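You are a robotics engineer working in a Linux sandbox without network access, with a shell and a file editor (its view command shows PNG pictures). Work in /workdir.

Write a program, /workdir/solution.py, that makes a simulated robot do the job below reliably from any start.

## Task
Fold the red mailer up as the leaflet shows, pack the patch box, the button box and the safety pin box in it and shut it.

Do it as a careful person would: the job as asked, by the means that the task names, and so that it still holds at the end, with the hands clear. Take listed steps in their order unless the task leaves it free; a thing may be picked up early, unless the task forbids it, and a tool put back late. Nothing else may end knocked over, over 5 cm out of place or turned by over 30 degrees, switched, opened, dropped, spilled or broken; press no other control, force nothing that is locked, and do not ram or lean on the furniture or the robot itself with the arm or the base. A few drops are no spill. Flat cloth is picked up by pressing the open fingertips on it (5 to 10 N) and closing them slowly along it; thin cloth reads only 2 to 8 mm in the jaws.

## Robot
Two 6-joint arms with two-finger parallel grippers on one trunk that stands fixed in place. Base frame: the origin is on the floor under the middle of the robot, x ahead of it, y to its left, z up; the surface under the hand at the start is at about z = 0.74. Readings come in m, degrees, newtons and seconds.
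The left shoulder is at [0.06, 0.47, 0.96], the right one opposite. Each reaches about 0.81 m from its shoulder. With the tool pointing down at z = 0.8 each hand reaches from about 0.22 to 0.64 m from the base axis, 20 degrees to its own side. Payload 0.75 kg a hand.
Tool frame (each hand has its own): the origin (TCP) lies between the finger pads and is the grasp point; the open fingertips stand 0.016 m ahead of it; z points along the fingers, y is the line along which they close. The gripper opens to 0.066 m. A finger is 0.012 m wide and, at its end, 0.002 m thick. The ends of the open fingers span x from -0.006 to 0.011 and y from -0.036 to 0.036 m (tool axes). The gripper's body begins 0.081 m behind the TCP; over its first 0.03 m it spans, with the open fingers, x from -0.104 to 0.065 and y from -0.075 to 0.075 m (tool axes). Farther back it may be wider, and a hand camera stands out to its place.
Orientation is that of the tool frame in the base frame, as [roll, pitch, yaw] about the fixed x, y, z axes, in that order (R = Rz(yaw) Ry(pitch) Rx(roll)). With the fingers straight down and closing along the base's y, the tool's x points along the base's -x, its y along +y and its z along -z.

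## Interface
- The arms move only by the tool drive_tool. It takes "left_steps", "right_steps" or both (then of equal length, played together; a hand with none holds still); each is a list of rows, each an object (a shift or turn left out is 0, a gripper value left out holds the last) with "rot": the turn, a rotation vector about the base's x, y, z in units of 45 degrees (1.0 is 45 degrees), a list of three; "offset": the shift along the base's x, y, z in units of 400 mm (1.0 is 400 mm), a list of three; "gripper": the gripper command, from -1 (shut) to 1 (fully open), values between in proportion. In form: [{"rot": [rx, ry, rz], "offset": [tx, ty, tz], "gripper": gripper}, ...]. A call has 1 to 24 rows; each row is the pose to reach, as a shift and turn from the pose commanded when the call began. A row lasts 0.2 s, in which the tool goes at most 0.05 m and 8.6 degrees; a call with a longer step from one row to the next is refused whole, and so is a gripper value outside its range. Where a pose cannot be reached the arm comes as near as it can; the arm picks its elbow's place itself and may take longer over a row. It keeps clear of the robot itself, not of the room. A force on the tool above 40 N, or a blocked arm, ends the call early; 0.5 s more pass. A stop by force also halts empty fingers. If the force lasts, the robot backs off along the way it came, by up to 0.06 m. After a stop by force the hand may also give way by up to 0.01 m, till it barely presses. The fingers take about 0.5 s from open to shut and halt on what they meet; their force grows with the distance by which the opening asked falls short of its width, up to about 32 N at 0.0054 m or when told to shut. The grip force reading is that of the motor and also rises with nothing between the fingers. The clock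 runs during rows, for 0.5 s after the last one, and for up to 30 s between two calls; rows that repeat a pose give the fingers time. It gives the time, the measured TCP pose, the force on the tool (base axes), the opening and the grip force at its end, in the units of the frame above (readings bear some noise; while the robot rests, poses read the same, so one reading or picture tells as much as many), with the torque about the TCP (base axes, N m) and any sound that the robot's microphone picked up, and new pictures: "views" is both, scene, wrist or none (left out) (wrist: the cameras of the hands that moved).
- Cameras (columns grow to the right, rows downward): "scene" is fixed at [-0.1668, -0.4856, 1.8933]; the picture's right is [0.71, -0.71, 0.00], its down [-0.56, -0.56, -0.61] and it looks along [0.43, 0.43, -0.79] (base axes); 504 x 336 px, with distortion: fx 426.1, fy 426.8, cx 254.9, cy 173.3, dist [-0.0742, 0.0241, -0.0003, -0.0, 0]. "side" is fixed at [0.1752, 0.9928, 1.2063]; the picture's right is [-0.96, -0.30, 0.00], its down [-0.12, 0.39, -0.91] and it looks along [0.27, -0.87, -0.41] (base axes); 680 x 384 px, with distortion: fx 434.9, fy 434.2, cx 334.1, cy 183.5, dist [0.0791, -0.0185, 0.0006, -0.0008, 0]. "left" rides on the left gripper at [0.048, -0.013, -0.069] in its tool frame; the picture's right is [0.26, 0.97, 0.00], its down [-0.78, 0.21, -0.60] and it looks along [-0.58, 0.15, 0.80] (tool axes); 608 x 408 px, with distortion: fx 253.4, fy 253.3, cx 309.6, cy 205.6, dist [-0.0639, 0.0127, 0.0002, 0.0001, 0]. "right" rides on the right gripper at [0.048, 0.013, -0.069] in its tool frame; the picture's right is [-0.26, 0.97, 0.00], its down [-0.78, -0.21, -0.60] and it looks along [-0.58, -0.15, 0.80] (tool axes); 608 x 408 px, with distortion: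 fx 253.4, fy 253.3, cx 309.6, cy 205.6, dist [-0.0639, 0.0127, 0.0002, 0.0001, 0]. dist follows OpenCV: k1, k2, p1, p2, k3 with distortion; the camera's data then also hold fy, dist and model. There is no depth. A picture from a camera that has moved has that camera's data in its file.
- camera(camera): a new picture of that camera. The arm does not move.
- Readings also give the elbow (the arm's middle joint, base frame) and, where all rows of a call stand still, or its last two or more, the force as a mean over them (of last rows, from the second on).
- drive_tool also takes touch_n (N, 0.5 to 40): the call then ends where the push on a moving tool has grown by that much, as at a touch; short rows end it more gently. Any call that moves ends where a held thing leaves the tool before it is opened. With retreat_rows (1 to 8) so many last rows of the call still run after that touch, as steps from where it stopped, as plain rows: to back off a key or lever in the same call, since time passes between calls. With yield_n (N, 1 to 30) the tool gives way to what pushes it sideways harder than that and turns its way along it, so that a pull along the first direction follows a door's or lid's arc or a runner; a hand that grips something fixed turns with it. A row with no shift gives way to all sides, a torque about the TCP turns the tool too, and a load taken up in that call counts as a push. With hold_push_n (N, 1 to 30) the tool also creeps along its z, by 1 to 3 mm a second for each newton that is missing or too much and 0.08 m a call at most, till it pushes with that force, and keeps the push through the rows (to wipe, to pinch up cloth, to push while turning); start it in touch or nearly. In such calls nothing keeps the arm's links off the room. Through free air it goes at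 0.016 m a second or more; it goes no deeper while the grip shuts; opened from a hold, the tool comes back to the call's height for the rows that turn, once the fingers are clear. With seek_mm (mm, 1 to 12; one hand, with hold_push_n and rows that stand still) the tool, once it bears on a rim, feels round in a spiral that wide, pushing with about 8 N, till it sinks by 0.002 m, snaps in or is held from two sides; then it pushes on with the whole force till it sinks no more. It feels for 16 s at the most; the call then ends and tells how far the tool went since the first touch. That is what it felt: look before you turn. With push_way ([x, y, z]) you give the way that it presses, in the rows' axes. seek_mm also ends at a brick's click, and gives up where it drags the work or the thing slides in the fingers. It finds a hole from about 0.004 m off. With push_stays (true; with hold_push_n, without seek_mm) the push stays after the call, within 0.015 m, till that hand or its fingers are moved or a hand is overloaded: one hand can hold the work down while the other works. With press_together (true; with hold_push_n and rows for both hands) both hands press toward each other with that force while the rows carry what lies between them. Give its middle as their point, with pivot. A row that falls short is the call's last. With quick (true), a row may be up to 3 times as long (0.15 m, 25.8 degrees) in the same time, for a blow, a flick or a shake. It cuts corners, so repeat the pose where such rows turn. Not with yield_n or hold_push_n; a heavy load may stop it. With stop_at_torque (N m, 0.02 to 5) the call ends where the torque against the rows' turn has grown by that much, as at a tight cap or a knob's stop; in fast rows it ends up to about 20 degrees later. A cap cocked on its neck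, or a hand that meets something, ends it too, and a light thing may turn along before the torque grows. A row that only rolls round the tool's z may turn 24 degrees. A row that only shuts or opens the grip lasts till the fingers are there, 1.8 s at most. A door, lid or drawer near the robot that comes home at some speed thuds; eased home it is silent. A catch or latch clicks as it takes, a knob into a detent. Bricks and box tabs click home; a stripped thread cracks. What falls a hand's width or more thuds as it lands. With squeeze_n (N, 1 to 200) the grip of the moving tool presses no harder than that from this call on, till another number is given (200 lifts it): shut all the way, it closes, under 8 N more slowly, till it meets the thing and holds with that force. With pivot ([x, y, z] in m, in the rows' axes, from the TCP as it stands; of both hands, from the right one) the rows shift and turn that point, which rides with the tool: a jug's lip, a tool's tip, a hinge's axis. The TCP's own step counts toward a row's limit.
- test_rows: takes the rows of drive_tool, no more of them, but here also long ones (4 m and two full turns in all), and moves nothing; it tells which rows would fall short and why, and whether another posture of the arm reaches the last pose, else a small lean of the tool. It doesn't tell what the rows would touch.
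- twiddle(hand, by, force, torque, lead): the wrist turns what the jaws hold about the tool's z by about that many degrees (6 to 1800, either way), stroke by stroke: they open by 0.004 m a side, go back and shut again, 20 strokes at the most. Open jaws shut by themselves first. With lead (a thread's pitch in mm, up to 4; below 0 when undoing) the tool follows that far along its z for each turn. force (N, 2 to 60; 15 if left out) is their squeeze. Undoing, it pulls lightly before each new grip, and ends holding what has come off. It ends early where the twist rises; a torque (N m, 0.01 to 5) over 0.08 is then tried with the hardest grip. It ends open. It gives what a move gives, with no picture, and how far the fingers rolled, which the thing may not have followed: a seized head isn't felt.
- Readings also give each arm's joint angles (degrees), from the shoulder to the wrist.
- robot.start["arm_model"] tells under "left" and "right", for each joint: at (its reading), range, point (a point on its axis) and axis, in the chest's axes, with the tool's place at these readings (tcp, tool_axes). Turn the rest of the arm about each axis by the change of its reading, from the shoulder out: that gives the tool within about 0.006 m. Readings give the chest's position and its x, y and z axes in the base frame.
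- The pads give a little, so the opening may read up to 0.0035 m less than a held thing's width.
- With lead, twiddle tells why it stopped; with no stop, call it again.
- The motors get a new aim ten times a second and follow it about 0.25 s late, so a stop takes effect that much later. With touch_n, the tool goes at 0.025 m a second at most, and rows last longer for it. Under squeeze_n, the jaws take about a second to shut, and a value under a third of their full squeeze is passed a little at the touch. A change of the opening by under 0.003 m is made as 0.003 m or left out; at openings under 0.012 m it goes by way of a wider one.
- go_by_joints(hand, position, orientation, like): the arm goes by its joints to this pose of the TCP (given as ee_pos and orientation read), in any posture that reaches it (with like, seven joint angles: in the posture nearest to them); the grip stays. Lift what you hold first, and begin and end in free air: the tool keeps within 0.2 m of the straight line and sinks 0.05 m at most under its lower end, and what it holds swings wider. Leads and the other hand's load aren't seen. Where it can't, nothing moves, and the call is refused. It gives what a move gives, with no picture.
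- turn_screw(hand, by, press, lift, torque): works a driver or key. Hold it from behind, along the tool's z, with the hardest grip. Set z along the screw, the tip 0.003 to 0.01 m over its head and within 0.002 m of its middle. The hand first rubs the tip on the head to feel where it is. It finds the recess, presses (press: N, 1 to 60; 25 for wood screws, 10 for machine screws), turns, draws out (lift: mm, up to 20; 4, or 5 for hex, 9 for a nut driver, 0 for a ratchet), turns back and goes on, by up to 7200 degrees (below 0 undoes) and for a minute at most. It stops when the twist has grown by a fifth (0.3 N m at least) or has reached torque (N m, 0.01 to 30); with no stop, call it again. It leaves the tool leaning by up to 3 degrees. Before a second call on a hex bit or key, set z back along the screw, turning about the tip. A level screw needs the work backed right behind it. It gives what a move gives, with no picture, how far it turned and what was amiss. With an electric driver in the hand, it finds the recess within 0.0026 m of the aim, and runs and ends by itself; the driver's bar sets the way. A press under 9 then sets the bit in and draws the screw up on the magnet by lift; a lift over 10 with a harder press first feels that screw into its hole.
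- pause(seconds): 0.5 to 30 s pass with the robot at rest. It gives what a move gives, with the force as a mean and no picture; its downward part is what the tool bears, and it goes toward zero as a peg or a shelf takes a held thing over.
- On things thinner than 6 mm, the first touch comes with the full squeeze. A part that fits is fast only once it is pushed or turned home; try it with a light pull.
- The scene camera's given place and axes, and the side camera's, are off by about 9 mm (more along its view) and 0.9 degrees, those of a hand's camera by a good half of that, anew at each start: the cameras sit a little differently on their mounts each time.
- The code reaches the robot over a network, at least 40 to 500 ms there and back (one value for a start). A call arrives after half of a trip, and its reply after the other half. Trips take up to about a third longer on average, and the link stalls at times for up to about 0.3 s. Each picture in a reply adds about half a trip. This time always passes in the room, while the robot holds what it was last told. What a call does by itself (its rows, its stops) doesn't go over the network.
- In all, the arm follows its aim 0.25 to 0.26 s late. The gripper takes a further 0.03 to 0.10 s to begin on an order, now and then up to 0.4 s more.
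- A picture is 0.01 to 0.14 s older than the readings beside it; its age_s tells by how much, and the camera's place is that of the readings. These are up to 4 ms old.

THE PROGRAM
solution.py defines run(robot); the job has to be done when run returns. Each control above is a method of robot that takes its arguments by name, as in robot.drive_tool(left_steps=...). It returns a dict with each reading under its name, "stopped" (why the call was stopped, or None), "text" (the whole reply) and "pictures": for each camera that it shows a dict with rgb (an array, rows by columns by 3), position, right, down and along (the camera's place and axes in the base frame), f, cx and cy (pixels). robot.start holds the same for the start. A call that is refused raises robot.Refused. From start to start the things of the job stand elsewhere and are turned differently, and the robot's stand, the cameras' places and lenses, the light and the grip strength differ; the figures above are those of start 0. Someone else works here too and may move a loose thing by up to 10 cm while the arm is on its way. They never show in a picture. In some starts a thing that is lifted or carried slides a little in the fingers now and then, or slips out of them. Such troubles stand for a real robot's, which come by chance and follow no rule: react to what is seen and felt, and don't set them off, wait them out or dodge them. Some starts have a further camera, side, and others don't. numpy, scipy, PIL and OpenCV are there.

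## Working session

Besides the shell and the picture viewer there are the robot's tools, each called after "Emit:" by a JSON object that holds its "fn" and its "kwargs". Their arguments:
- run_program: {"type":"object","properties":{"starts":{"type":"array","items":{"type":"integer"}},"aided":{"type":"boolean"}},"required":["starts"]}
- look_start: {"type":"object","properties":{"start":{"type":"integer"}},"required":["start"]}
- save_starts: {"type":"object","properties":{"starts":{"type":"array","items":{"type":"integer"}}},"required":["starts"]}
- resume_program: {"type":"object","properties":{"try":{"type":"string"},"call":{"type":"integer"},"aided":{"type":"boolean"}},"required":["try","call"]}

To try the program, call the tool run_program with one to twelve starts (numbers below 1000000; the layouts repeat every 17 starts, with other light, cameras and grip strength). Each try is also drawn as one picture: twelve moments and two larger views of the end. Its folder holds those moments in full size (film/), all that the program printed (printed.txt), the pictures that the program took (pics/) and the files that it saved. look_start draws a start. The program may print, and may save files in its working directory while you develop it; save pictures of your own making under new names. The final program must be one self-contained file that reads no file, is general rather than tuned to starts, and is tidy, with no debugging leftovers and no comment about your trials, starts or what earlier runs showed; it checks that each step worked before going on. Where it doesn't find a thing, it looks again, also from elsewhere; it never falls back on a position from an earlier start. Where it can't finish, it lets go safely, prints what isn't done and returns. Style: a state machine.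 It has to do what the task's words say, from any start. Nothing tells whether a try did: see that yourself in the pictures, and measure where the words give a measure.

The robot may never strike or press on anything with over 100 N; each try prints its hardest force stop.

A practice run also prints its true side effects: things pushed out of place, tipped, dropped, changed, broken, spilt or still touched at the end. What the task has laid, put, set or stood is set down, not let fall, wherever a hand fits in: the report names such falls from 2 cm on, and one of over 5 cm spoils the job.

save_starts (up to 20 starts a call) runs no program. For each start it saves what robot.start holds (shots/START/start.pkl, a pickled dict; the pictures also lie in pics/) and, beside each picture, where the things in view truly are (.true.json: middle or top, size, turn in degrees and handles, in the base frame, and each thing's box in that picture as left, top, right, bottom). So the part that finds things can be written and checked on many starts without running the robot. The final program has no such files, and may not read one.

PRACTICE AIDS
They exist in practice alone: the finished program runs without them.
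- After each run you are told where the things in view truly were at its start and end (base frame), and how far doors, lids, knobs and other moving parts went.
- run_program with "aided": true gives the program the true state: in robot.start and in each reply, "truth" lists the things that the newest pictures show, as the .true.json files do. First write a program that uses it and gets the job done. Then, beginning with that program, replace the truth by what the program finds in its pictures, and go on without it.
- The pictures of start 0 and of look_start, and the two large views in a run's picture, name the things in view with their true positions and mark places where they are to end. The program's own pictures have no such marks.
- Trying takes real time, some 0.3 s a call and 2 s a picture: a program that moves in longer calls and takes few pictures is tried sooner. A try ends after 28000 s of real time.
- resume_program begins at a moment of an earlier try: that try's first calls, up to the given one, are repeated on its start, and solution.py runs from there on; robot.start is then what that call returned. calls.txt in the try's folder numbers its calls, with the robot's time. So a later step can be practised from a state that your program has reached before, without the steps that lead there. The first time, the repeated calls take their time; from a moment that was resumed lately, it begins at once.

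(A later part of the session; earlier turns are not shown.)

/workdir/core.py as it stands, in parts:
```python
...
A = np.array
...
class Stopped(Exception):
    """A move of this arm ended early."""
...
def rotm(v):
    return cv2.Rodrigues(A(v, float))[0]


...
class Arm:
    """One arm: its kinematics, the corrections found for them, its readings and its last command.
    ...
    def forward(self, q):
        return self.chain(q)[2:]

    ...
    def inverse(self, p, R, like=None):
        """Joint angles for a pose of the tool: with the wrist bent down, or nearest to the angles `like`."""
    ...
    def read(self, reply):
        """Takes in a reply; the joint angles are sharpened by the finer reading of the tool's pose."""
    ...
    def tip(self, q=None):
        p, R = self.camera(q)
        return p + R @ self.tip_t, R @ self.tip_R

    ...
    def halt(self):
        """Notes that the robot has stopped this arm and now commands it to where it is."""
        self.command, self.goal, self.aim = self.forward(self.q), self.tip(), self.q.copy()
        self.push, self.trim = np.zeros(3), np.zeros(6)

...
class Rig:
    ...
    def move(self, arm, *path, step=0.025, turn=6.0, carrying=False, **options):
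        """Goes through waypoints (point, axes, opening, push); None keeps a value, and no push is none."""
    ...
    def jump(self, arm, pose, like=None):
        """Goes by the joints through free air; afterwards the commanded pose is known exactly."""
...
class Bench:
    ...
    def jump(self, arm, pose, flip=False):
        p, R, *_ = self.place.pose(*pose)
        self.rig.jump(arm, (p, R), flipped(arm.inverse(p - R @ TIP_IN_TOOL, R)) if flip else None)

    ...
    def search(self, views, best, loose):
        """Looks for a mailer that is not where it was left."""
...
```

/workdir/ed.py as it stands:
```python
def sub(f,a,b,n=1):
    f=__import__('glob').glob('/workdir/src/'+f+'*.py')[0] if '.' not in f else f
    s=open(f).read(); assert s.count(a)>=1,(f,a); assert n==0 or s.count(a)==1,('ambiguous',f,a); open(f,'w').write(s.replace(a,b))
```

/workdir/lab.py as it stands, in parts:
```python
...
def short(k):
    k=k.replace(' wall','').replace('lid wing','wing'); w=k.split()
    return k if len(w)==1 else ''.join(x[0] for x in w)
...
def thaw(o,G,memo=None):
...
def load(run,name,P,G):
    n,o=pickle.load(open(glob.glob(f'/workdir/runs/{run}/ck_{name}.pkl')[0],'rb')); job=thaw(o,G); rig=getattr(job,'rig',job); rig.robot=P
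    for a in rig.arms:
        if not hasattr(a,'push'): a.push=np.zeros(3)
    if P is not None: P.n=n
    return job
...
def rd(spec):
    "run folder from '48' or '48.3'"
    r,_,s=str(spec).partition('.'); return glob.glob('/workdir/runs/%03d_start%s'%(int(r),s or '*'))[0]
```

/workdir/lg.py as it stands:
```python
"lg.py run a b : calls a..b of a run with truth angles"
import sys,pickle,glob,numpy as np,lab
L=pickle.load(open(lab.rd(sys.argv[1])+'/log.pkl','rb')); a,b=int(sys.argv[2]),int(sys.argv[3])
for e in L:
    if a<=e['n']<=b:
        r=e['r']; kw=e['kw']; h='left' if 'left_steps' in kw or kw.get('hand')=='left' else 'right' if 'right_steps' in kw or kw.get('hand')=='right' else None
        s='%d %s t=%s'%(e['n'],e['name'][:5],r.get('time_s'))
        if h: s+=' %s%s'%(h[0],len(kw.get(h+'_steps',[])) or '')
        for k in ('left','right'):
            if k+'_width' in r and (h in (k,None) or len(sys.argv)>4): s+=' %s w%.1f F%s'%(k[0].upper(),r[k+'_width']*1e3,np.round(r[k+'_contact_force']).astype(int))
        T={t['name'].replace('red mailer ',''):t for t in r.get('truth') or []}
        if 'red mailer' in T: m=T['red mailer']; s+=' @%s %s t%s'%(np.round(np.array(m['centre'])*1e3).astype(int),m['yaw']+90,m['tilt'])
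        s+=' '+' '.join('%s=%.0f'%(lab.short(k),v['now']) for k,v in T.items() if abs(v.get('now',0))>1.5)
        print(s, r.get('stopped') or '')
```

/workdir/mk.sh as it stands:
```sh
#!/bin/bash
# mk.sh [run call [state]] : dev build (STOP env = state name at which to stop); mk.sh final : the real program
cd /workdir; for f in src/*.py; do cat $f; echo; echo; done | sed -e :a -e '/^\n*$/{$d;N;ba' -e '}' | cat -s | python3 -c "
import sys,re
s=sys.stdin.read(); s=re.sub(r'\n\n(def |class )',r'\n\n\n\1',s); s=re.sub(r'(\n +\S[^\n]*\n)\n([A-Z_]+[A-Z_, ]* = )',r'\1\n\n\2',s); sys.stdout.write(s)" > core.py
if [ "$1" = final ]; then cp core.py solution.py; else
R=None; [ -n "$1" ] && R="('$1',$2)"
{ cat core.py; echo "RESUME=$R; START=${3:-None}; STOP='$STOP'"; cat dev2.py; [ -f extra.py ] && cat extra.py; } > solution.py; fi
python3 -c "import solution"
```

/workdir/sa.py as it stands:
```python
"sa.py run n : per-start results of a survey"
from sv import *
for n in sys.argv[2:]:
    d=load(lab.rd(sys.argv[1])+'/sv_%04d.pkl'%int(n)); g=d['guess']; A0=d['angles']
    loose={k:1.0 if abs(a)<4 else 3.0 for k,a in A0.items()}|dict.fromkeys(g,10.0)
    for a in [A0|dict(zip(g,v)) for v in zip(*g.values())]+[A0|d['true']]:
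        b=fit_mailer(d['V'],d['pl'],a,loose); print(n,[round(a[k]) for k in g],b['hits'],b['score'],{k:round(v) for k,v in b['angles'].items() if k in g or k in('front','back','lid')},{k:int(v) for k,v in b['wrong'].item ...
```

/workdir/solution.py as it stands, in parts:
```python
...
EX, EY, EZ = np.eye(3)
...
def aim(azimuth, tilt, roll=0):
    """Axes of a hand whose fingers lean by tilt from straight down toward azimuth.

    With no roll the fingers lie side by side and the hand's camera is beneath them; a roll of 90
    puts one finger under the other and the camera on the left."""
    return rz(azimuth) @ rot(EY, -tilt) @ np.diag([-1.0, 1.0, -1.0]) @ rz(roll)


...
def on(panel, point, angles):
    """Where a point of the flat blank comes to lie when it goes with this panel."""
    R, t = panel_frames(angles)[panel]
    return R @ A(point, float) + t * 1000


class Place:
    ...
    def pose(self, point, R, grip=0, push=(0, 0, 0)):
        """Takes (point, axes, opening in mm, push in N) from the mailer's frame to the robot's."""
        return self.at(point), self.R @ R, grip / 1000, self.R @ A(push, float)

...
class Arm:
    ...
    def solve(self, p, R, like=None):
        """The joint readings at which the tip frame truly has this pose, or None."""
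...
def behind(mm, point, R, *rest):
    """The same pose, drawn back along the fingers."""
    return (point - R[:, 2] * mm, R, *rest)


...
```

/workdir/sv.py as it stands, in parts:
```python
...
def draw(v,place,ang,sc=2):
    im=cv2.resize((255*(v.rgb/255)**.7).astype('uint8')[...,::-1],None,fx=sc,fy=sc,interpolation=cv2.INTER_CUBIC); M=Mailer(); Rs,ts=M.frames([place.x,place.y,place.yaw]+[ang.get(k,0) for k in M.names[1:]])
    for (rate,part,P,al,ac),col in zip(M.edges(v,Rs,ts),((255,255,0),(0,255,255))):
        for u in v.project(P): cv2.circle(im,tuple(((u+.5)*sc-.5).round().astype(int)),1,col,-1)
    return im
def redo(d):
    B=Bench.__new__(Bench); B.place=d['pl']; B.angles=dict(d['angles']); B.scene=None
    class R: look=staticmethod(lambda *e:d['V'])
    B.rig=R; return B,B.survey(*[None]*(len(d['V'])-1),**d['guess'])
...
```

```bash
cd /workdir; export OMP_NUM_THREADS=1 OPENBLAS_NUM_THREADS=1; python3 lg.py 69.15 275 281 x | cut -c1-150; grep -h "stopped:" runs/0[56]*/out.txt | sed 's/\[[0-9]*\]//; s/row [0-9]*/row N/' | cut -c1-150 | sort | uniq -c; python3 - <<'E'
import pickle,lab
L=pickle.load(open(lab.rd('69.15')+'/log.pkl','rb'))
for e in L:
    if e['n'] in (276,277,278): print(e['n'],e['r'].get('right_ee_pos'),e['r'].get('right_joint angles'), e['r'].get('text','')[:600])
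E
cat lab.py
```

```text
275 drive t=607.9 l8 L w65.8 F[ 1 -5 -2] R w66.0 F[ 1  2 21] @[438 172 742] 30.0 t0 front=16 rbe=-3 back=82 lid=14 
276 drive t=611.1 l11 L w8.5 F[ 0 -3  0] R w65.8 F[ 1  1 22] @[439 171 761] 30.0 t6 ri=3 front=30 rt=4 ro=-2 rbe=-3 back=82 lid=14 
277 drive t=614.4 l11 L w2.2 F[0 0 0] R w66.0 F[-3 -2  6] @[438 172 755] 30.0 t4 ri=2 front=80 rt=3 rbe=-3 back=82 lid=14 stopped in row 10 (left hand
278 go_by t=615.6 l L w2.2 F[-3  4 -1] R w66.0 F[-2 -2  3] @[438 172 755] 30.0 t4 ri=2 front=80 rt=3 rbe=-3 back=82 lid=14 
279 drive t=616.8 l1 L w2.2 F[-3  4  0] R w66.0 F[-2 -1  1] @[438 172 755] 30.0 t4 ri=2 front=82 rt=2 rbe=-3 back=82 lid=14 
280 drive t=620.9 l15 L w30.0 F[-3  3  2] R w66.0 F[-1  0  0] @[494 184 741] 15.0 t0 front=43 rbe=-3 back=78 lid=15 
281 pause t=637.9 L w30.0 F[0 0 0] R w66.0 F[ 0 -1  0] @[494 184 741] 15.0 t0 front=43 rbe=-3 back=78 lid=15 
      4     stopped: stopped (left hand): the force on the tool passed its limit at 40 N (the readings are from after the stop); the commanded pose is now the
      1     stopped: stopped in row N (left hand): the force on the tool passed its limit at 40 N (the readings are from after the stop); the commanded pose i
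      1     stopped: stopped in row N (left hand): the force on the tool passed its limit at 41 N (the readings are from after the stop); the commanded pose i
      2     stopped: stopped in row N (left hand): the force on the tool passed its limit at 43 N (the readings are from after the stop); the commanded pose i
      1     stopped: stopped in row N (left hand): the force on the tool passed its limit at 47 N (the readings are from after the stop); the commanded pose i
      2     stopped: stopped in row N (left hand): the force on the tool passed its limit at 48 N (the readings are from after the stop); the commanded pose i
      4     stopped: stopped in row N (left hand): the held thing left the tool; the commanded pose is now the measured one
      2     stopped: stopped in row N (right hand): the force on the tool changed by as much as was asked; the commanded pose now lies on the row's line, as f
      3     stopped: stopped in row N (right hand): the force on the tool passed its limit at 40 N (the readings are from after the stop); the commanded pose 
      1     stopped: stopped in row N (right hand): the force on the tool passed its limit at 41 N (the readings are from after the stop); the commanded pose 
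      1     stopped: stopped in row N (right hand): the force on the tool passed its limit at 43 N (the readings are from after the stop); the commanded pose 
      1     stopped: stopped in row N (right hand): the force on the tool passed its limit at 48 N (the readings are from after the stop); the commanded pose 
      1     stopped: stopped in row N (right hand): the force on the tool passed its limit at 59 N (the readings are from after the stop); the commanded pose 
      1     stopped: stopped in row N (right hand): the held thing left the tool; the commanded pose is now the measured one
276 [0.5214, -0.0134, 0.7595] [41.3, 55.0, 0.0, 69.3, 32.5, 20.9, -49.0] time_s: 611.1
left_ee_pos: [0.3629, 0.0958, 0.7936]
left_orientation: [133.3, -2.7, 119.9]
left_contact_force: [0.4, -3.0, 0.2]
left_wrist_torque: [0.21, -0.13, -0.04]
left_width: 0.0085
left_grip_force: 4.7
left_joint angles: [68.3, 46.3, 0.0, 84.0, -49.5, 70.2, 33.4]
left_elbow: [0.1551, 0.2301, 1.1238]
right_ee_pos: [0.5214, -0.0134, 0.7595]
right_orientation: [-176.5, 39.1, -115.4]
right_contact_force: [0.6, 0.6, 22.2]
right_wrist_torque: [0.1, -0.1, -0.08]
right_width: 0.0658
right_grip_force: 0.1
right_joint angles: [41.3, 55.0, 0.0, 69.3, 32.5, 20.9, -49.0]
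right_elbow: [0.27, -0.2851, 
277 [0.5213, -0.0133, 0.7599] [41.4, 55.0, 0.0, 69.2, 31.6, 21.1, -48.3] time_s: 614.4
left_ee_pos: [0.3959, 0.1158, 0.8126]
left_orientation: [172.8, -2.1, 118.0]
left_contact_force: [0.0, -0.3, -0.5]
left_wrist_torque: [0.1, -0.14, 0.01]
left_width: 0.0022
left_grip_force: 21.3
left_joint angles: [49.6, 37.5, 0.0, 82.7, -8.7, 60.6, -8.3]
left_elbow: [0.2091, 0.2948, 1.1621]
right_ee_pos: [0.5213, -0.0133, 0.7599]
right_orientation: [-176.3, 38.9, -115.3]
right_contact_force: [-3.3, -2.3, 6.2]
right_wrist_torque: [0.07, 0.03, 0.06]
right_width: 0.066
right_grip_force: 0.1
right_joint angles: [41.4, 55.0, 0.0, 69.2, 31.6, 21.1, -48.3]
right_elbow: [0.27, -0.2851, 1
278 [0.5212, -0.0131, 0.7601] [41.4, 55.0, 0.0, 69.1, 31.5, 21.1, -48.1] time_s: 615.6
left_ee_pos: [0.396, 0.1158, 0.8126]
left_orientation: [172.8, -2.2, 117.9]
left_contact_force: [-3.1, 3.9, -1.1]
left_wrist_torque: [0.02, -0.18, -0.02]
left_width: 0.0022
left_grip_force: 21.5
left_joint angles: [49.6, 37.6, 0.0, 82.7, -8.7, 60.6, -8.4]
left_elbow: [0.2091, 0.2948, 1.1621]
right_ee_pos: [0.5212, -0.0131, 0.7601]
right_orientation: [-176.2, 38.9, -115.2]
right_contact_force: [-2.4, -2.2, 2.7]
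right_wrist_torque: [0.04, 0.03, 0.01]
right_width: 0.066
right_grip_force: 0.1
right_joint angles: [41.4, 55.0, 0.0, 69.1, 31.5, 21.1, -48.1]
right_elbow: [0.27, -0.2851, 
"dev harness: logging robot proxy, truth, checkpoints"
import pickle, contextlib, glob, time, traceback, numpy as np
np.set_printoptions(precision=1,suppress=True,linewidth=170)
DRY=False
class Proxy:
    def __init__(s,robot,n0=0):
        s._r=robot; s.start=robot.start; s.Refused=robot.Refused; s.n=n0; s.log=[]; s.T={}; s.ALL={}; s.time=0; s.note('start',{},robot.start)
    def note(s,name,kw,r):
        if r.get('truth'): s.T={t['name'].replace('red mailer ',''):t for t in r['truth']}; s.ALL.update(s.T)
        s.time=r.get('time_s',s.time)
        s.log.append(dict(n=s.n,name=name,kw=kw,r={k:v for k,v in r.items() if k!='pictures'}))
        if r.get('stopped'): print('   [%d] stopped:'%s.n,r['stopped'][:140])
        for l in r.get('text','').split('\n'):
            if 'short by' in l or 'sound' in l or 'heard' in l: print('   [%d]'%s.n,l[:200])
    def __getattr__(s,name):
        if name.startswith('_'): raise AttributeError(name)
        def f(**kw):
            s.n+=1; r=getattr(s._r,name)(**kw); s.note(name,kw,r); return r
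        return f
    def angles(s,tag=''):
        m=s.T.get('red mailer',{})
        print('[%d]'%s.n,tag,m.get('centre'),m.get('yaw',-90)+90,m.get('tilt'),{short(k):v['now'] for k,v in s.T.items() if abs(v.get('now',0))>0.9})
def short(k):
    k=k.replace(' wall','').replace('lid wing','wing'); w=k.split()
    return k if len(w)==1 else ''.join(x[0] for x in w)
def save(job,name):
    rig=getattr(job,'rig',job); r=rig.robot; rig.robot=None
    import copy
    pickle.dump((r.n,freeze(job)),open(f'ck_{name}.pkl','wb')); rig.robot=r; print('CHECKPOINT',name,'call',r.n)
def freeze(o,memo=None):
    memo={} if memo is None else memo
    if id(o) in memo: return memo[id(o)]
    if type(o).__name__=='function': return {'__fn':o.__name__}
    if isinstance(o,dict): return {k:freeze(v,memo) for k,v in o.items()}
    if isinstance(o,(list,tuple)): return type(o)(freeze(v,memo) for v in o)
    if hasattr(o,'__dict__') and not callable(o):
        d=memo[id(o)]={'__cls':type(o).__name__}; d.update({k:freeze(v,memo) for k,v in o.__dict__.items()}); return d
    return o
def thaw(o,G,memo=None):
    memo={} if memo is None else memo
    if id(o) in memo: return memo[id(o)]
    if isinstance(o,dict):
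        if '__fn' in o: return G[o['__fn']]
        if '__cls' in o:
            x=memo[id(o)]=object.__new__(G[o['__cls']]); x.__dict__.update({k:thaw(v,G,memo) for k,v in o.items() if k!='__cls'}); return x
        return {k:thaw(v,G,memo) for k,v in o.items()}
    if isinstance(o,(list,tuple)): return type(o)(thaw(v,G,memo) for v in o)
    return o
def load(run,name,P,G):
    n,o=pickle.load(open(glob.glob(f'/workdir/runs/{run}/ck_{name}.pkl')[0],'rb')); job=thaw(o,G); rig=getattr(job,'rig',job); rig.robot=P
    for a in rig.arms:
        if not hasattr(a,'push'): a.push=np.zeros(3)
    if P is not None: P.n=n
    return job
def main(robot,body):
    with open('out.txt','w',buffering=1) as f, contextlib.redirect_stdout(f):
        P=Proxy(robot); t=time.time()
        try: body(P)
        except Exception: traceback.print_exc(file=f)
        finally: pickle.dump(P.log,open('log.pkl','wb')); print('real time %.0f s'%(time.time()-t))
def save2(job,n,i):
    if DRY: return
    r=job.rig.robot; job.rig.robot=None
    try: pickle.dump((i,freeze(job)),open('ck_%04d.pkl'%n,'wb'))
    finally: job.rig.robot=r
def load2(run,n,P,G):
    i,o=pickle.load(open(rd(run)+'/ck_%04d.pkl'%n,'rb')); job=thaw(o,G); job.rig.robot=P; P.n=n
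    return job,i
def rd(spec):
    "run folder from '48' or '48.3'"
    r,_,s=str(spec).partition('.'); return glob.glob('/workdir/runs/%03d_start%s'%(int(r),s or '*'))[0]
```

```bash
cd /workdir; export OMP_NUM_THREADS=1 OPENBLAS_NUM_THREADS=1; cat > t15.py <<'E'
import sys,pickle,lab,solution
from solution import *
i,o=pickle.load(open(lab.rd('69.12')+'/ck_0314.pkl','rb')); J=lab.thaw(o,vars(solution)); arm=J.left
print(arm.limits.T, arm.offsets)
s,k,ear,wall,stand=1,1,'lbe','back',82
def at(a):
    azimuth = np.interp(a, (0, 90, 155), (-92, -88, -80) if k > 0 else (-87, -88, -96))
    point = on(ear, (k * 73, s * (95 + np.interp(a, (30, 100), (47, 36))), -3), {ear: a, wall: stand})
    early = np.interp(a, (25, 55, 85), (1, 0.3, 0))
    return point + EZ * 5 * early, aim(s * azimuth, 56 - 6 * early, s * 32 * early * (k > 0))
arm.limits=arm.limits+[-50,50]
for P in [behind(70,*at(-30))]+[at(a) for a in (-30,0,25,55,85,115,140,157)]:
    p,R,*_=J.place.pose(*P); print(P[0].round(),arm.solve(p,R))
E
python3 t15.py; cat chk.py | head -60
```

```text
[[-175. -104.    2. -175. -105. -175.]
 [ 175.   70.  178.  175.  126.  175.]] [ 0.3  0.1 -0.3 -1.4  0.5  5.8]
[ 90. 187.  62.] [  14.4   35.9  102.7   69.6   52.9 -164.3]
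[ 88. 133.  17.] [  21.2   44.2   97.5   76.1   47.7 -166.3]
[ 65. 142.  20.] [  21.3   41.   104.1   79.1   46.9 -170.7]
[ 45. 139.  23.] [  22.9   38.4  109.4   83.7   44.9 -174.1]
[ 29. 123.  21.] [  25.    39.1  112.5   93.9   46.3 -159.4]
[ 23. 103.  21.] [  27.8   40.1  112.3   99.9   45.8 -152.1]
[27. 84. 20.] [  30.9   40.5  111.3  105.6   42.8 -152.2]
[35. 70. 19.] [  32.9   41.3  109.7  109.9   40.2 -152. ]
[43. 64. 18.] [  33.6   42.1  108.   111.6   38.8 -151.4]
"offline clearance checks"
import numpy as np, cv2, core
from core import *
from scipy.spatial import cKDTree
def boxpts(x0,x1,y0,y1,d0,d1,n=6.):
    g=[np.linspace(a,b,max(2,int(abs(b-a)/n)+1)) for a,b in ((x0,x1),(y0,y1),(-d1,-d0))]
    P=np.stack(np.meshgrid(*g,indexing='ij'),-1); m=np.zeros(P.shape[:3],bool); m[[0,-1]]=m[:,[0,-1]]=m[:,:,[0,-1]]=True; return P[m]
def hand(w,side):
    w*=1000; parts={}
    for s,nm in ((1,'f+'),(-1,'f-')):
        parts[nm]=np.vstack([boxpts(-4.9-.357*d,4.9+.205*d,s*(w/2+.097*d),s*(w/2+2.3+.415*d),d,d,4.) for d in np.arange(0,98,3.)])
    parts['rail']=boxpts(-32,32,-77,77,97,127); parts['motor']=boxpts(-30,30,-30,30,135,235)
    parts['d405']=boxpts(-104,-30,-22,22,97,150); c=-13 if side=='left' else 13; parts['cam']=boxpts(32,65,c-15,c+15,85,115)
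    return {k:v/1000 for k,v in parts.items()}
def cloud(arm,q,w):
    p,R=arm.tip(q); parts={k:v@R.T+p for k,v in hand(w,arm.side).items()}
    pts=arm.chain(q)[0]; e,wr=pts[2],pts[3]; d=unit(wr-e); u=unit(np.cross(d,EZ)); v=np.cross(d,u)
    parts['arm']=A([e+(wr-e)*t+.035*(u*np.cos(a)+v*np.sin(a)) for t in np.linspace(0,1,25) for a in np.arange(12)*np.pi/6]); return parts
def panel_dist(P,place,angles):
    F=panel_frames(angles); Q=(P-place.t)@place.R; out={}
    for k,(R,t) in F.items():
        U=(Q-t)@R; poly=PANELS[k][3]
        if k=='front': poly=A([(-132,-95),(-59,-95),(-59,95),(-132,95)])/1000
        n=np.roll(poly,-1,0)-poly; n=np.column_stack([n[:,1],-n[:,0]]); n/=np.linalg.norm(n,axis=1,keepdims=True)+1e-12
        e=(U[:,:2]@n.T-np.sum(n*poly,1)).max(1); out[k]=np.hypot(np.maximum(e,0),np.maximum(abs(U[:,2]-.0015)-.0015,0)).min()*1000
    return out
def state(arms,qs,ws,place=None,angles=None):
    C=[cloud(a,q,w) for a,q,w in zip(arms,qs,ws)]; out={}
    for a,c in zip(arms,C):
        h=a.side[0].upper()
        for k,P in c.items():
            if k[0]!='f': out[f'{h}.{k}-table']=(P[:,2].min()-TABLE)*1000
            out[f'{h}.{k}-stand']=np.hypot(np.maximum(P[:,0]-.19,0),np.maximum(P[:,2]-.833,0)).min()*1000
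            lf=A([np.maximum(.60+np.maximum(P[:,2]-.74,0)*.45-P[:,0],0),np.maximum(P[:,1]-.16,0),np.maximum(P[:,2]-1.03,0)]); out[f'{h}.{k}-leaflet']=np.linalg.norm(lf,axis=0).min()*1000
            if place is not None and (P[:,2].min()<1.02):
                for n,d in panel_dist(P,place,angles).items(): out[f'{h}.{k}:{n}']=d
    out['hands']=cKDTree(np.vstack(list(C[0].values()))).query(np.vstack(list(C[1].values())))[0].min()*1000
    if out['hands']<25:
        out['hands']=99
        for a,P in C[0].items():
            T=cKDTree(P)
            for b,Q in C[1].items(): out[f'L.{a}:R.{b}']=T.query(Q)[0].min()*1000-10
    return out
def draw(arms,qs,ws,place,angles,size=420):
    "three views in the mailer frame"
    C=[(np.vstack(list(cloud(a,q,w).values()))-place.t)@place.R for a,q,w in zip(arms,qs,ws)]; ims=[]
    for M in (A([[0,-1,0],[-1,0,0]]),A([[0,-1,0],[0,0,-1]]),A([[1,0,0],[0,0,-1]])):
        im=np.full((size,size,3),255,'uint8'); c=A([.5,.5 if M[1,0] else .85])*size; px=lambda P:np.round(P@M.T*size/.6+c).astype('int32')
        for P,col in zip(C,((200,120,0),(0,150,0))):
            for u in px(P): cv2.circle(im,tuple(map(int,u)),0,col,-1)
        for k,(R,t) in panel_frames(angles).items():
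            poly=PANELS[k][3]; cv2.polylines(im,[px(np.column_stack([poly,np.full(len(poly),.0015)])@R.T+t)],True,(0,0,220),1)
        ims.append(im)
    return np.hstack(ims)
```

```bash
cd /workdir; export OMP_NUM_THREADS=1 OPENBLAS_NUM_THREADS=1; cat > jm.py <<'E'
"jm.py runs: joint margins per state, from the rows in the logs"
import sys,pickle,glob,re,collections,lab,core
from core import *
W=collections.defaultdict(list)
for d in sorted(sum((glob.glob('runs/%s_*'%r) for r in sys.argv[1:]),[])):
    L=pickle.load(open(d+'/log.pkl','rb')); S=[(int(m[1]),m[2]) for m in re.finditer(r'\[(\d+)\] t=\d+ #(\d+ .*)',open(d+'/out.txt').read())]
    if 'arm_model' not in L[0]['r']: continue
    st=pickle.load(open('shots/0/start.pkl','rb')); arms={h:Arm(h,st) for h in('left','right')}; M={}
    for h,a in arms.items(): a.q=np.delete(A(L[0]['r'][h+'_joint angles']),2); a.command=a.forward(a.q)
    for e in L[1:]:
        name=[s for n,s in S if n<e['n']][-1]; kw=e['kw']
        for h,a in arms.items():
            Q=[]
            if kw.get('hand')==h: a.command=A(kw['position']),Rotation.from_euler('xyz',kw['orientation'],degrees=True).as_matrix(); a.q=np.delete(A(kw['like']),2); Q=[a.q]
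            p0,R0=a.command
            for row in kw.get(h+'_steps',[]):
                a.command=p0+A(row['offset'])*.4,rotm(A(row['rot'])*np.pi/4)@R0; q=a.inverse(*a.command,a.q)
                if q is not None: a.q=q; Q.append(q)
            if e['r'].get('stopped'): a.q=np.delete(A(e['r'][h+'_joint angles']),2); a.command=a.forward(a.q)
            for q in Q:
                m=np.minimum(q-a.limits[:,0],a.limits[:,1]-q); m[2]=min(m[2],q[2]-11); m[4]=min(m[4],abs(q[4]))
                for j in range(6): M[name,h,j]=min(M.get((name,h,j),999),m[j])
    for k,v in M.items(): W[k].append(v)
for k,v in sorted(W.items(),key=lambda kv:int(kv[0][0].split()[0])):
    if min(v)<11: print(k,np.sort(v).round().astype(int)[:14],len(v))
E
python3 jm.py 069 063
```

```text
('0 find the blank', 'right', 1) [11 11 11 15 15 17 17 17 17 19 19 20 20 20] 20
('2 set the button box aside', 'right', 1) [10 11 20 20 20 20 20 20 20 20 20 20 20 20] 20
('3 set the patch box aside', 'right', 1) [ 6  7  7  7  7  7  8  8  8  9 10 10 11 14] 20
('4 set the safety pin box aside', 'right', 1) [ 6  6  7  7  7  8  8  9  9  9  9 10 10 10] 20
('7 lift the wing', 'right', 1) [ 7  9 12 12 12 12 13 13 13 13 13 13 14 15] 19
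('7 lift the wing', 'left', 1) [10 10 10 10 10 10 10 10 11 11 11 11 12 13] 19
('8 fold the back wall', 'left', 5) [ 5  7  8  8  8  9  9  9 10 11 12 12 12 13] 19
('9 lift the front edge', 'right', 1) [8] 1
('11 shift the tray', 'right', 1) [ 8 10 13 13 13 13 13 13 13 14 14 14 15 15] 19
('12 fold the left front ear', 'left', 5) [ 6 10 10 10 11 11 11 11 11 11 11 11 11 13] 18
('13 fold the left back ear', 'left', 5) [5 5 6 6 6 6 6 6 6 6 6 7 8 8] 18
('14 fold the right front ear', 'right', 5) [ 9 10 11 11 11 11 12 12 12 12 12 14 14 15] 17
('15 fold the right back ear', 'right', 5) [ 7  8  8  8  8  9  9  9  9  9  9 11 12 12] 17
('25 pack the patch box', 'right', 1) [10 10 10 10 11 11 11 11 11 11 12 12 12 12] 17
('26 stow the patch box', 'right', 1) [10 10 10 11 11 11 11 11 11 11 11 12 12 12] 17
('29 pack the safety pin box', 'right', 1) [10 10 11 15 15 15 15 16 16 16 16 16 16 16] 17
```

```bash
cd /workdir; export OMP_NUM_THREADS=1 OPENBLAS_NUM_THREADS=1; python3 - <<'E'
from ed import sub
sub('c_','''        """The joint readings at which the tip frame truly has this pose, or None."""''','''        """The joint readings at which the tip frame truly has this pose, or None; the roll may fall a little short."""''')
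sub('c_','''        q = q - self.offsets
        return q if np.all(q > self.limits[:, 0] + 2) and np.all(q < self.limits[:, 1] - 1.5) else None
''','''        q = q - self.offsets
        allowed = np.clip(q, self.limits[:, 0] + 2, self.limits[:, 1] - 2)
        return allowed if np.all(abs(q - allowed) <= ROLL_SHORT) else None
''')
sub('c_','''TIP_IN_TOOL = ''','''ROLL_SHORT = A([0, 0, 0, 0, 0, 9])
TIP_IN_TOOL = ''')
sub('c_','''            row = re.search(r'row (\\d+).*held thing', reply['stopped'] or '')
            if carrying or not row:
                arm.halt()
                raise Stopped(arm, reply['stopped'] or f'the {arm.side} hand fell short')
            self.jump(arm, arm.tip(), arm.q)
            first = min(first + int(row.group(1)), len(rows) - 1)
''','''            row = re.search(r'row (\\d+).*held thing', reply['stopped'] or '')
            if carrying or not row:
                raise self.halted(arm, reply['stopped'])
            self.recover(arm)
            first = min(first + int(row.group(1)), len(rows) - 1)

    def other(self, arm):
        return self.left if arm is self.right else self.right

    def halted(self, arm, why):
        """Notes that a move has ended early; a stop of one arm halts both."""
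        for each in self.arms if why else [arm]:
            each.halt()
        return Stopped(arm, why or f'the {arm.side} hand fell short')

    def recover(self, arm):
        """After a stop that came only from card settling in the jaws, gives both arms their commands back."""
        other = self.other(arm)
        pose = *other.goal, None, other.push
        other.halt()
        self.move(other, pose, step=0.005)
        self.jump(arm, arm.tip(), arm.q)
''')
sub('c_','''        if reply['stopped']:
            arm.halt()
            raise Stopped(arm, reply['stopped'])
''','''        if reply['stopped']:
            raise self.halted(arm, reply['stopped'])
''')
sub('d_','''    def other(self, arm):
        return self.left if arm is self.right else self.right

''','')
sub('d_','''        self.left, self.right = self.rig.arms
''','''        self.left, self.right, self.other = *self.rig.arms, self.rig.other
''')
E
grep -h "survey" runs/069*/out.txt | sed 's/.* h\([0-9]*\)\/\([0-9]*\) v\([0-9.]*\).*/\1 \2 \3/' | awk '{printf "%.2f %s %s\n",$1/$2,$1,$3}' | sort -n | head -40 | tr '\n' ';'; echo; for s in 3 6 10 14 16 30 7; do grep -A12 "#35" runs/069_start$s/out.txt | grep -E "survey|FAILED" | cut -c1-170 | head -3; echo; done
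```

```text
0.19 131 6.6;0.23 129 5.5;0.27 166 3.0;0.28 165 2.4;0.28 167 2.9;0.36 225 4.1;0.36 242 3.5;0.36 266 0.8;0.37 254 3.4;0.37 277 0.9;0.40 298 0.7;0.41 310 0.7;0.43 313 1.0;0.43 320 0.8;0.43 323 0.8;0.43 330 1.1;0.44 327 0.9;0.44 327 0.9;0.44 328 0.9;0.44 328 0.9;0.44 330 0.8;0.45 329 0.9;0.45 336 0.9;0.46 259 0.9;0.46 344 0.9;0.46 345 0.8;0.46 348 0.7;0.46 352 0.9;0.46 353 0.7;0.47 320 1.1;0.47 339 1.5;0.47 341 1.5;0.47 347 0.7;0.47 418 0.7;0.47 418 0.7;0.47 422 0.7;0.48 340 1.3;0.48 348 1.5;0.48 349 1.5;0.48 350 0.9;
   [682] survey (0.375 0.005 -0) err -3.3 -1.3 -0.4 h869/1121 v0.7 front=90/90 back=92/91 lid=-5/-4
   [701] survey (0.374 0.006 0) err -3.6 -1.5 -0.4 h853/972 v0.7 front=90/89 back=92/91 lid=86/91 tuck=110/88
   FAILED shut the lid front=89 back=91 lid=91 tuck=88 lfe=90 lbe=90 lw=91 lo=90 lt=90 li=89 rfe=90 rbe=90 rw=91 ro=90 rt=91 ri=89

   [755] survey (0.367 0.009 -1) err 6.7 -0.5 0.2 h1052/1157 v0.7 front=90/90 back=92/91 lid=-4/-2
   [775] survey (0.366 0.010 -1) err 6.9 -1.1 0.0 h902/918 v0.7 front=90/89 back=92/91 lid=80/91 tuck=95/88
   FAILED shut the lid front=89 back=91 lid=91 tuck=88 lfe=90 lbe=90 lw=92 lo=90 lt=89 li=91 rfe=90 rbe=90 rw=93 ro=90 rt=89 ri=90

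   [704] survey (0.376 0.012 2) err 2.4 1.5 -0.2 h819/1155 v0.7 front=89/90 back=92/91 lid=-5/-4
   [724] survey (0.376 0.012 2) err 1.8 1.8 -0.3 h790/931 v0.7 front=90/89 back=92/91 lid=86/92 tuck=87/88
   FAILED shut the lid front=89 back=91 lid=92 tuck=88 lfe=90 lbe=90 lw=90 lo=90 lt=89 li=91 rfe=90 rbe=90 rw=90 ro=90 rt=91 ri=89

   [777] survey (0.373 0.016 -1) err 1.1 -5.5 -0.6 h964/1140 v0.7 front=89/89 back=92/91 lid=-5/-4
   [793] survey (0.373 0.016 -1) err 1.4 -5.8 -0.8 h894/934 v0.7 front=89/89 back=93/91 lid=85/91 tuck=95/88
   FAILED shut the lid front=89 back=91 lid=91 tuck=88 lfe=90 lbe=90 lw=92 lo=90 lt=90 li=89 rfe=90 rbe=90 rw=91 ro=90 rt=90 ri=89

   [740] survey (0.379 0.008 -0) err -3.3 -0.5 -0.1 h897/1100 v0.7 front=90/90 back=91/91 lid=-4/-3
   [756] survey (0.379 0.008 -0) err -3.6 -0.6 -0.2 h887/1036 v0.7 front=90/89 back=92/91 lid=86/92 tuck=95/88

   [741] survey (0.373 0.010 1) err 0.3 3.6 0.6 h856/1139 v0.7 front=90/90 back=91/91 lid=-5/-4 rfe=95/90
   [757] survey (0.373 0.010 1) err 0.6 2.9 0.4 h768/1000 v0.7 front=90/89 back=92/91 lid=86/91 tuck=95/88 rfe=95/90
   FAILED shut the lid front=89 back=91 lid=91 tuck=88 lfe=90 lbe=90 lw=91 lo=90 lt=91 li=89 rfe=90 rbe=90 rw=90 ro=90 rt=90 ri=90

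   [746] survey (0.381 0.006 3) err 0.7 -0.5 -0.2 h1027/1124 v0.7 front=90/89 back=92/91 lid=-4/-2
   [763] survey (0.380 0.006 3) err 1.2 -1.0 -0.1 h893/945 v0.7 front=90/89 back=92/90 lid=81/81 tuck=95/97
   FAILED shut the lid front=89 back=90 lid=81 tuck=97 lfe=90 lbe=90 lw=92 lo=90 lt=90 li=90 rfe=90 rbe=90 rw=93 ro=90 rt=91 ri=89
```

```bash
cd /workdir; export OMP_NUM_THREADS=1 OPENBLAS_NUM_THREADS=1; ./mk.sh; cat > sw.py <<'E'
"sw.py run.n ... : redo surveys, raw | fit overlay into v/a.png"
from sv import *
rows=[]
for a in sys.argv[1:]:
    run,n=a.rsplit('.',1); d=load(lab.rd(run)+'/sv_%04d.pkl'%int(n)); B,b=redo(d); print(a,b['hits'],b['score'],b['sought'],{k:(round(a),round(d['true'].get(k,999))) for k,a in b['angles'].items() if abs(a)>3})
    ims=[draw(v,b['place'],b['angles'],1.3) for v in d['V'][-2:]]; H=max(i.shape[0] for i in ims); rows.append(np.hstack([np.pad(i,((0,H-i.shape[0]),(0,0),(0,0))) for i in ims]))
W=max(r.shape[1] for r in rows); cv2.imwrite('v/a.png',np.vstack([np.pad(r,((0,0),(0,W-r.shape[1]),(0,0))) for r in rows]))
E
python3 sw.py 69.6.775 69.7.763; python3 sa.py 69.6 775;  python3 sa.py 69.7 763
```

```text
69.6.775 902 878.0 918 {'front': (90, 89), 'back': (92, 91), 'lid': (80, 91), 'tuck': (95, 88), 'lfe': (90, 90), 'lbe': (90, 90), 'lw': (90, 92), 'lo': (90, 90), 'lt': (90, 89), 'li': (90, 91), 'rfe': (91, 90), 'rbe': (93, 90), 'rw': (90, 93), 'ro': (93, 90), 'rt': (90, 89), 'ri': (90, 90)}
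69.7.763 893 893.0 945 {'front': (90, 89), 'back': (92, 90), 'lid': (81, 81), 'tuck': (95, 97), 'lfe': (89, 90), 'lbe': (89, 90), 'lw': (90, 92), 'lo': (91, 90), 'lt': (90, 90), 'li': (90, 90), 'rfe': (89, 90), 'rbe': (94, 90), 'rw': (90, 93), 'ro': (92, 90), 'rt': (90, 91), 'ri': (90, 89)}
775 [90, 90] 864 864.0 {'front': 90, 'back': 92, 'lid': 90, 'tuck': 90} {}
775 [80, 95] 902 878.0 {'front': 90, 'back': 92, 'lid': 80, 'tuck': 95} {'lid': 15, 'tuck': 6}
775 [65, 110] 781 678.0 {'front': 90, 'back': 92, 'lid': 74, 'tuck': 110} {'lid': 54, 'tuck': 22, 'lw': 14, 'rw': 13}
775 [55, 55] 675 558.0 {'front': 90, 'back': 92, 'lid': 50, 'tuck': 58} {'lid': 41, 'tuck': 36, 'lw': 28, 'rw': 12}
775 [35, 65] 650 572.0 {'front': 90, 'back': 92, 'lid': 31, 'tuck': 65} {'lid': 15, 'tuck': 36, 'lw': 20, 'rw': 7}
775 [91, 88] 895 895.0 {'front': 90, 'back': 92, 'lid': 91, 'tuck': 88} {}
763 [90, 90] 799 765.0 {'front': 90, 'back': 92, 'lid': 90, 'tuck': 90} {'lo': 7, 'lt': 6, 'ro': 11, 'rt': 10}
763 [80, 95] 893 893.0 {'front': 90, 'back': 92, 'lid': 81, 'tuck': 95} {}
763 [65, 110] 781 695.0 {'front': 90, 'back': 92, 'lid': 71, 'tuck': 109} {'lid': 45, 'tuck': 13, 'lw': 16, 'rw': 11}
763 [55, 55] 631 472.0 {'front': 90, 'back': 92, 'lid': 78, 'tuck': 54} {'tuck': 158}
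763 [35, 65] 675 586.0 {'front': 90, 'back': 92, 'lid': 37, 'tuck': 65} {'lid': 15, 'tuck': 31, 'lw': 17, 'lo': 6, 'lt': 5, 'rw': 4, 'ro': 6, 'rt': 5}
763 [81, 97] 828 828.0 {'front': 90, 'back': 91, 'lid': 81, 'tuck': 96} {}
```

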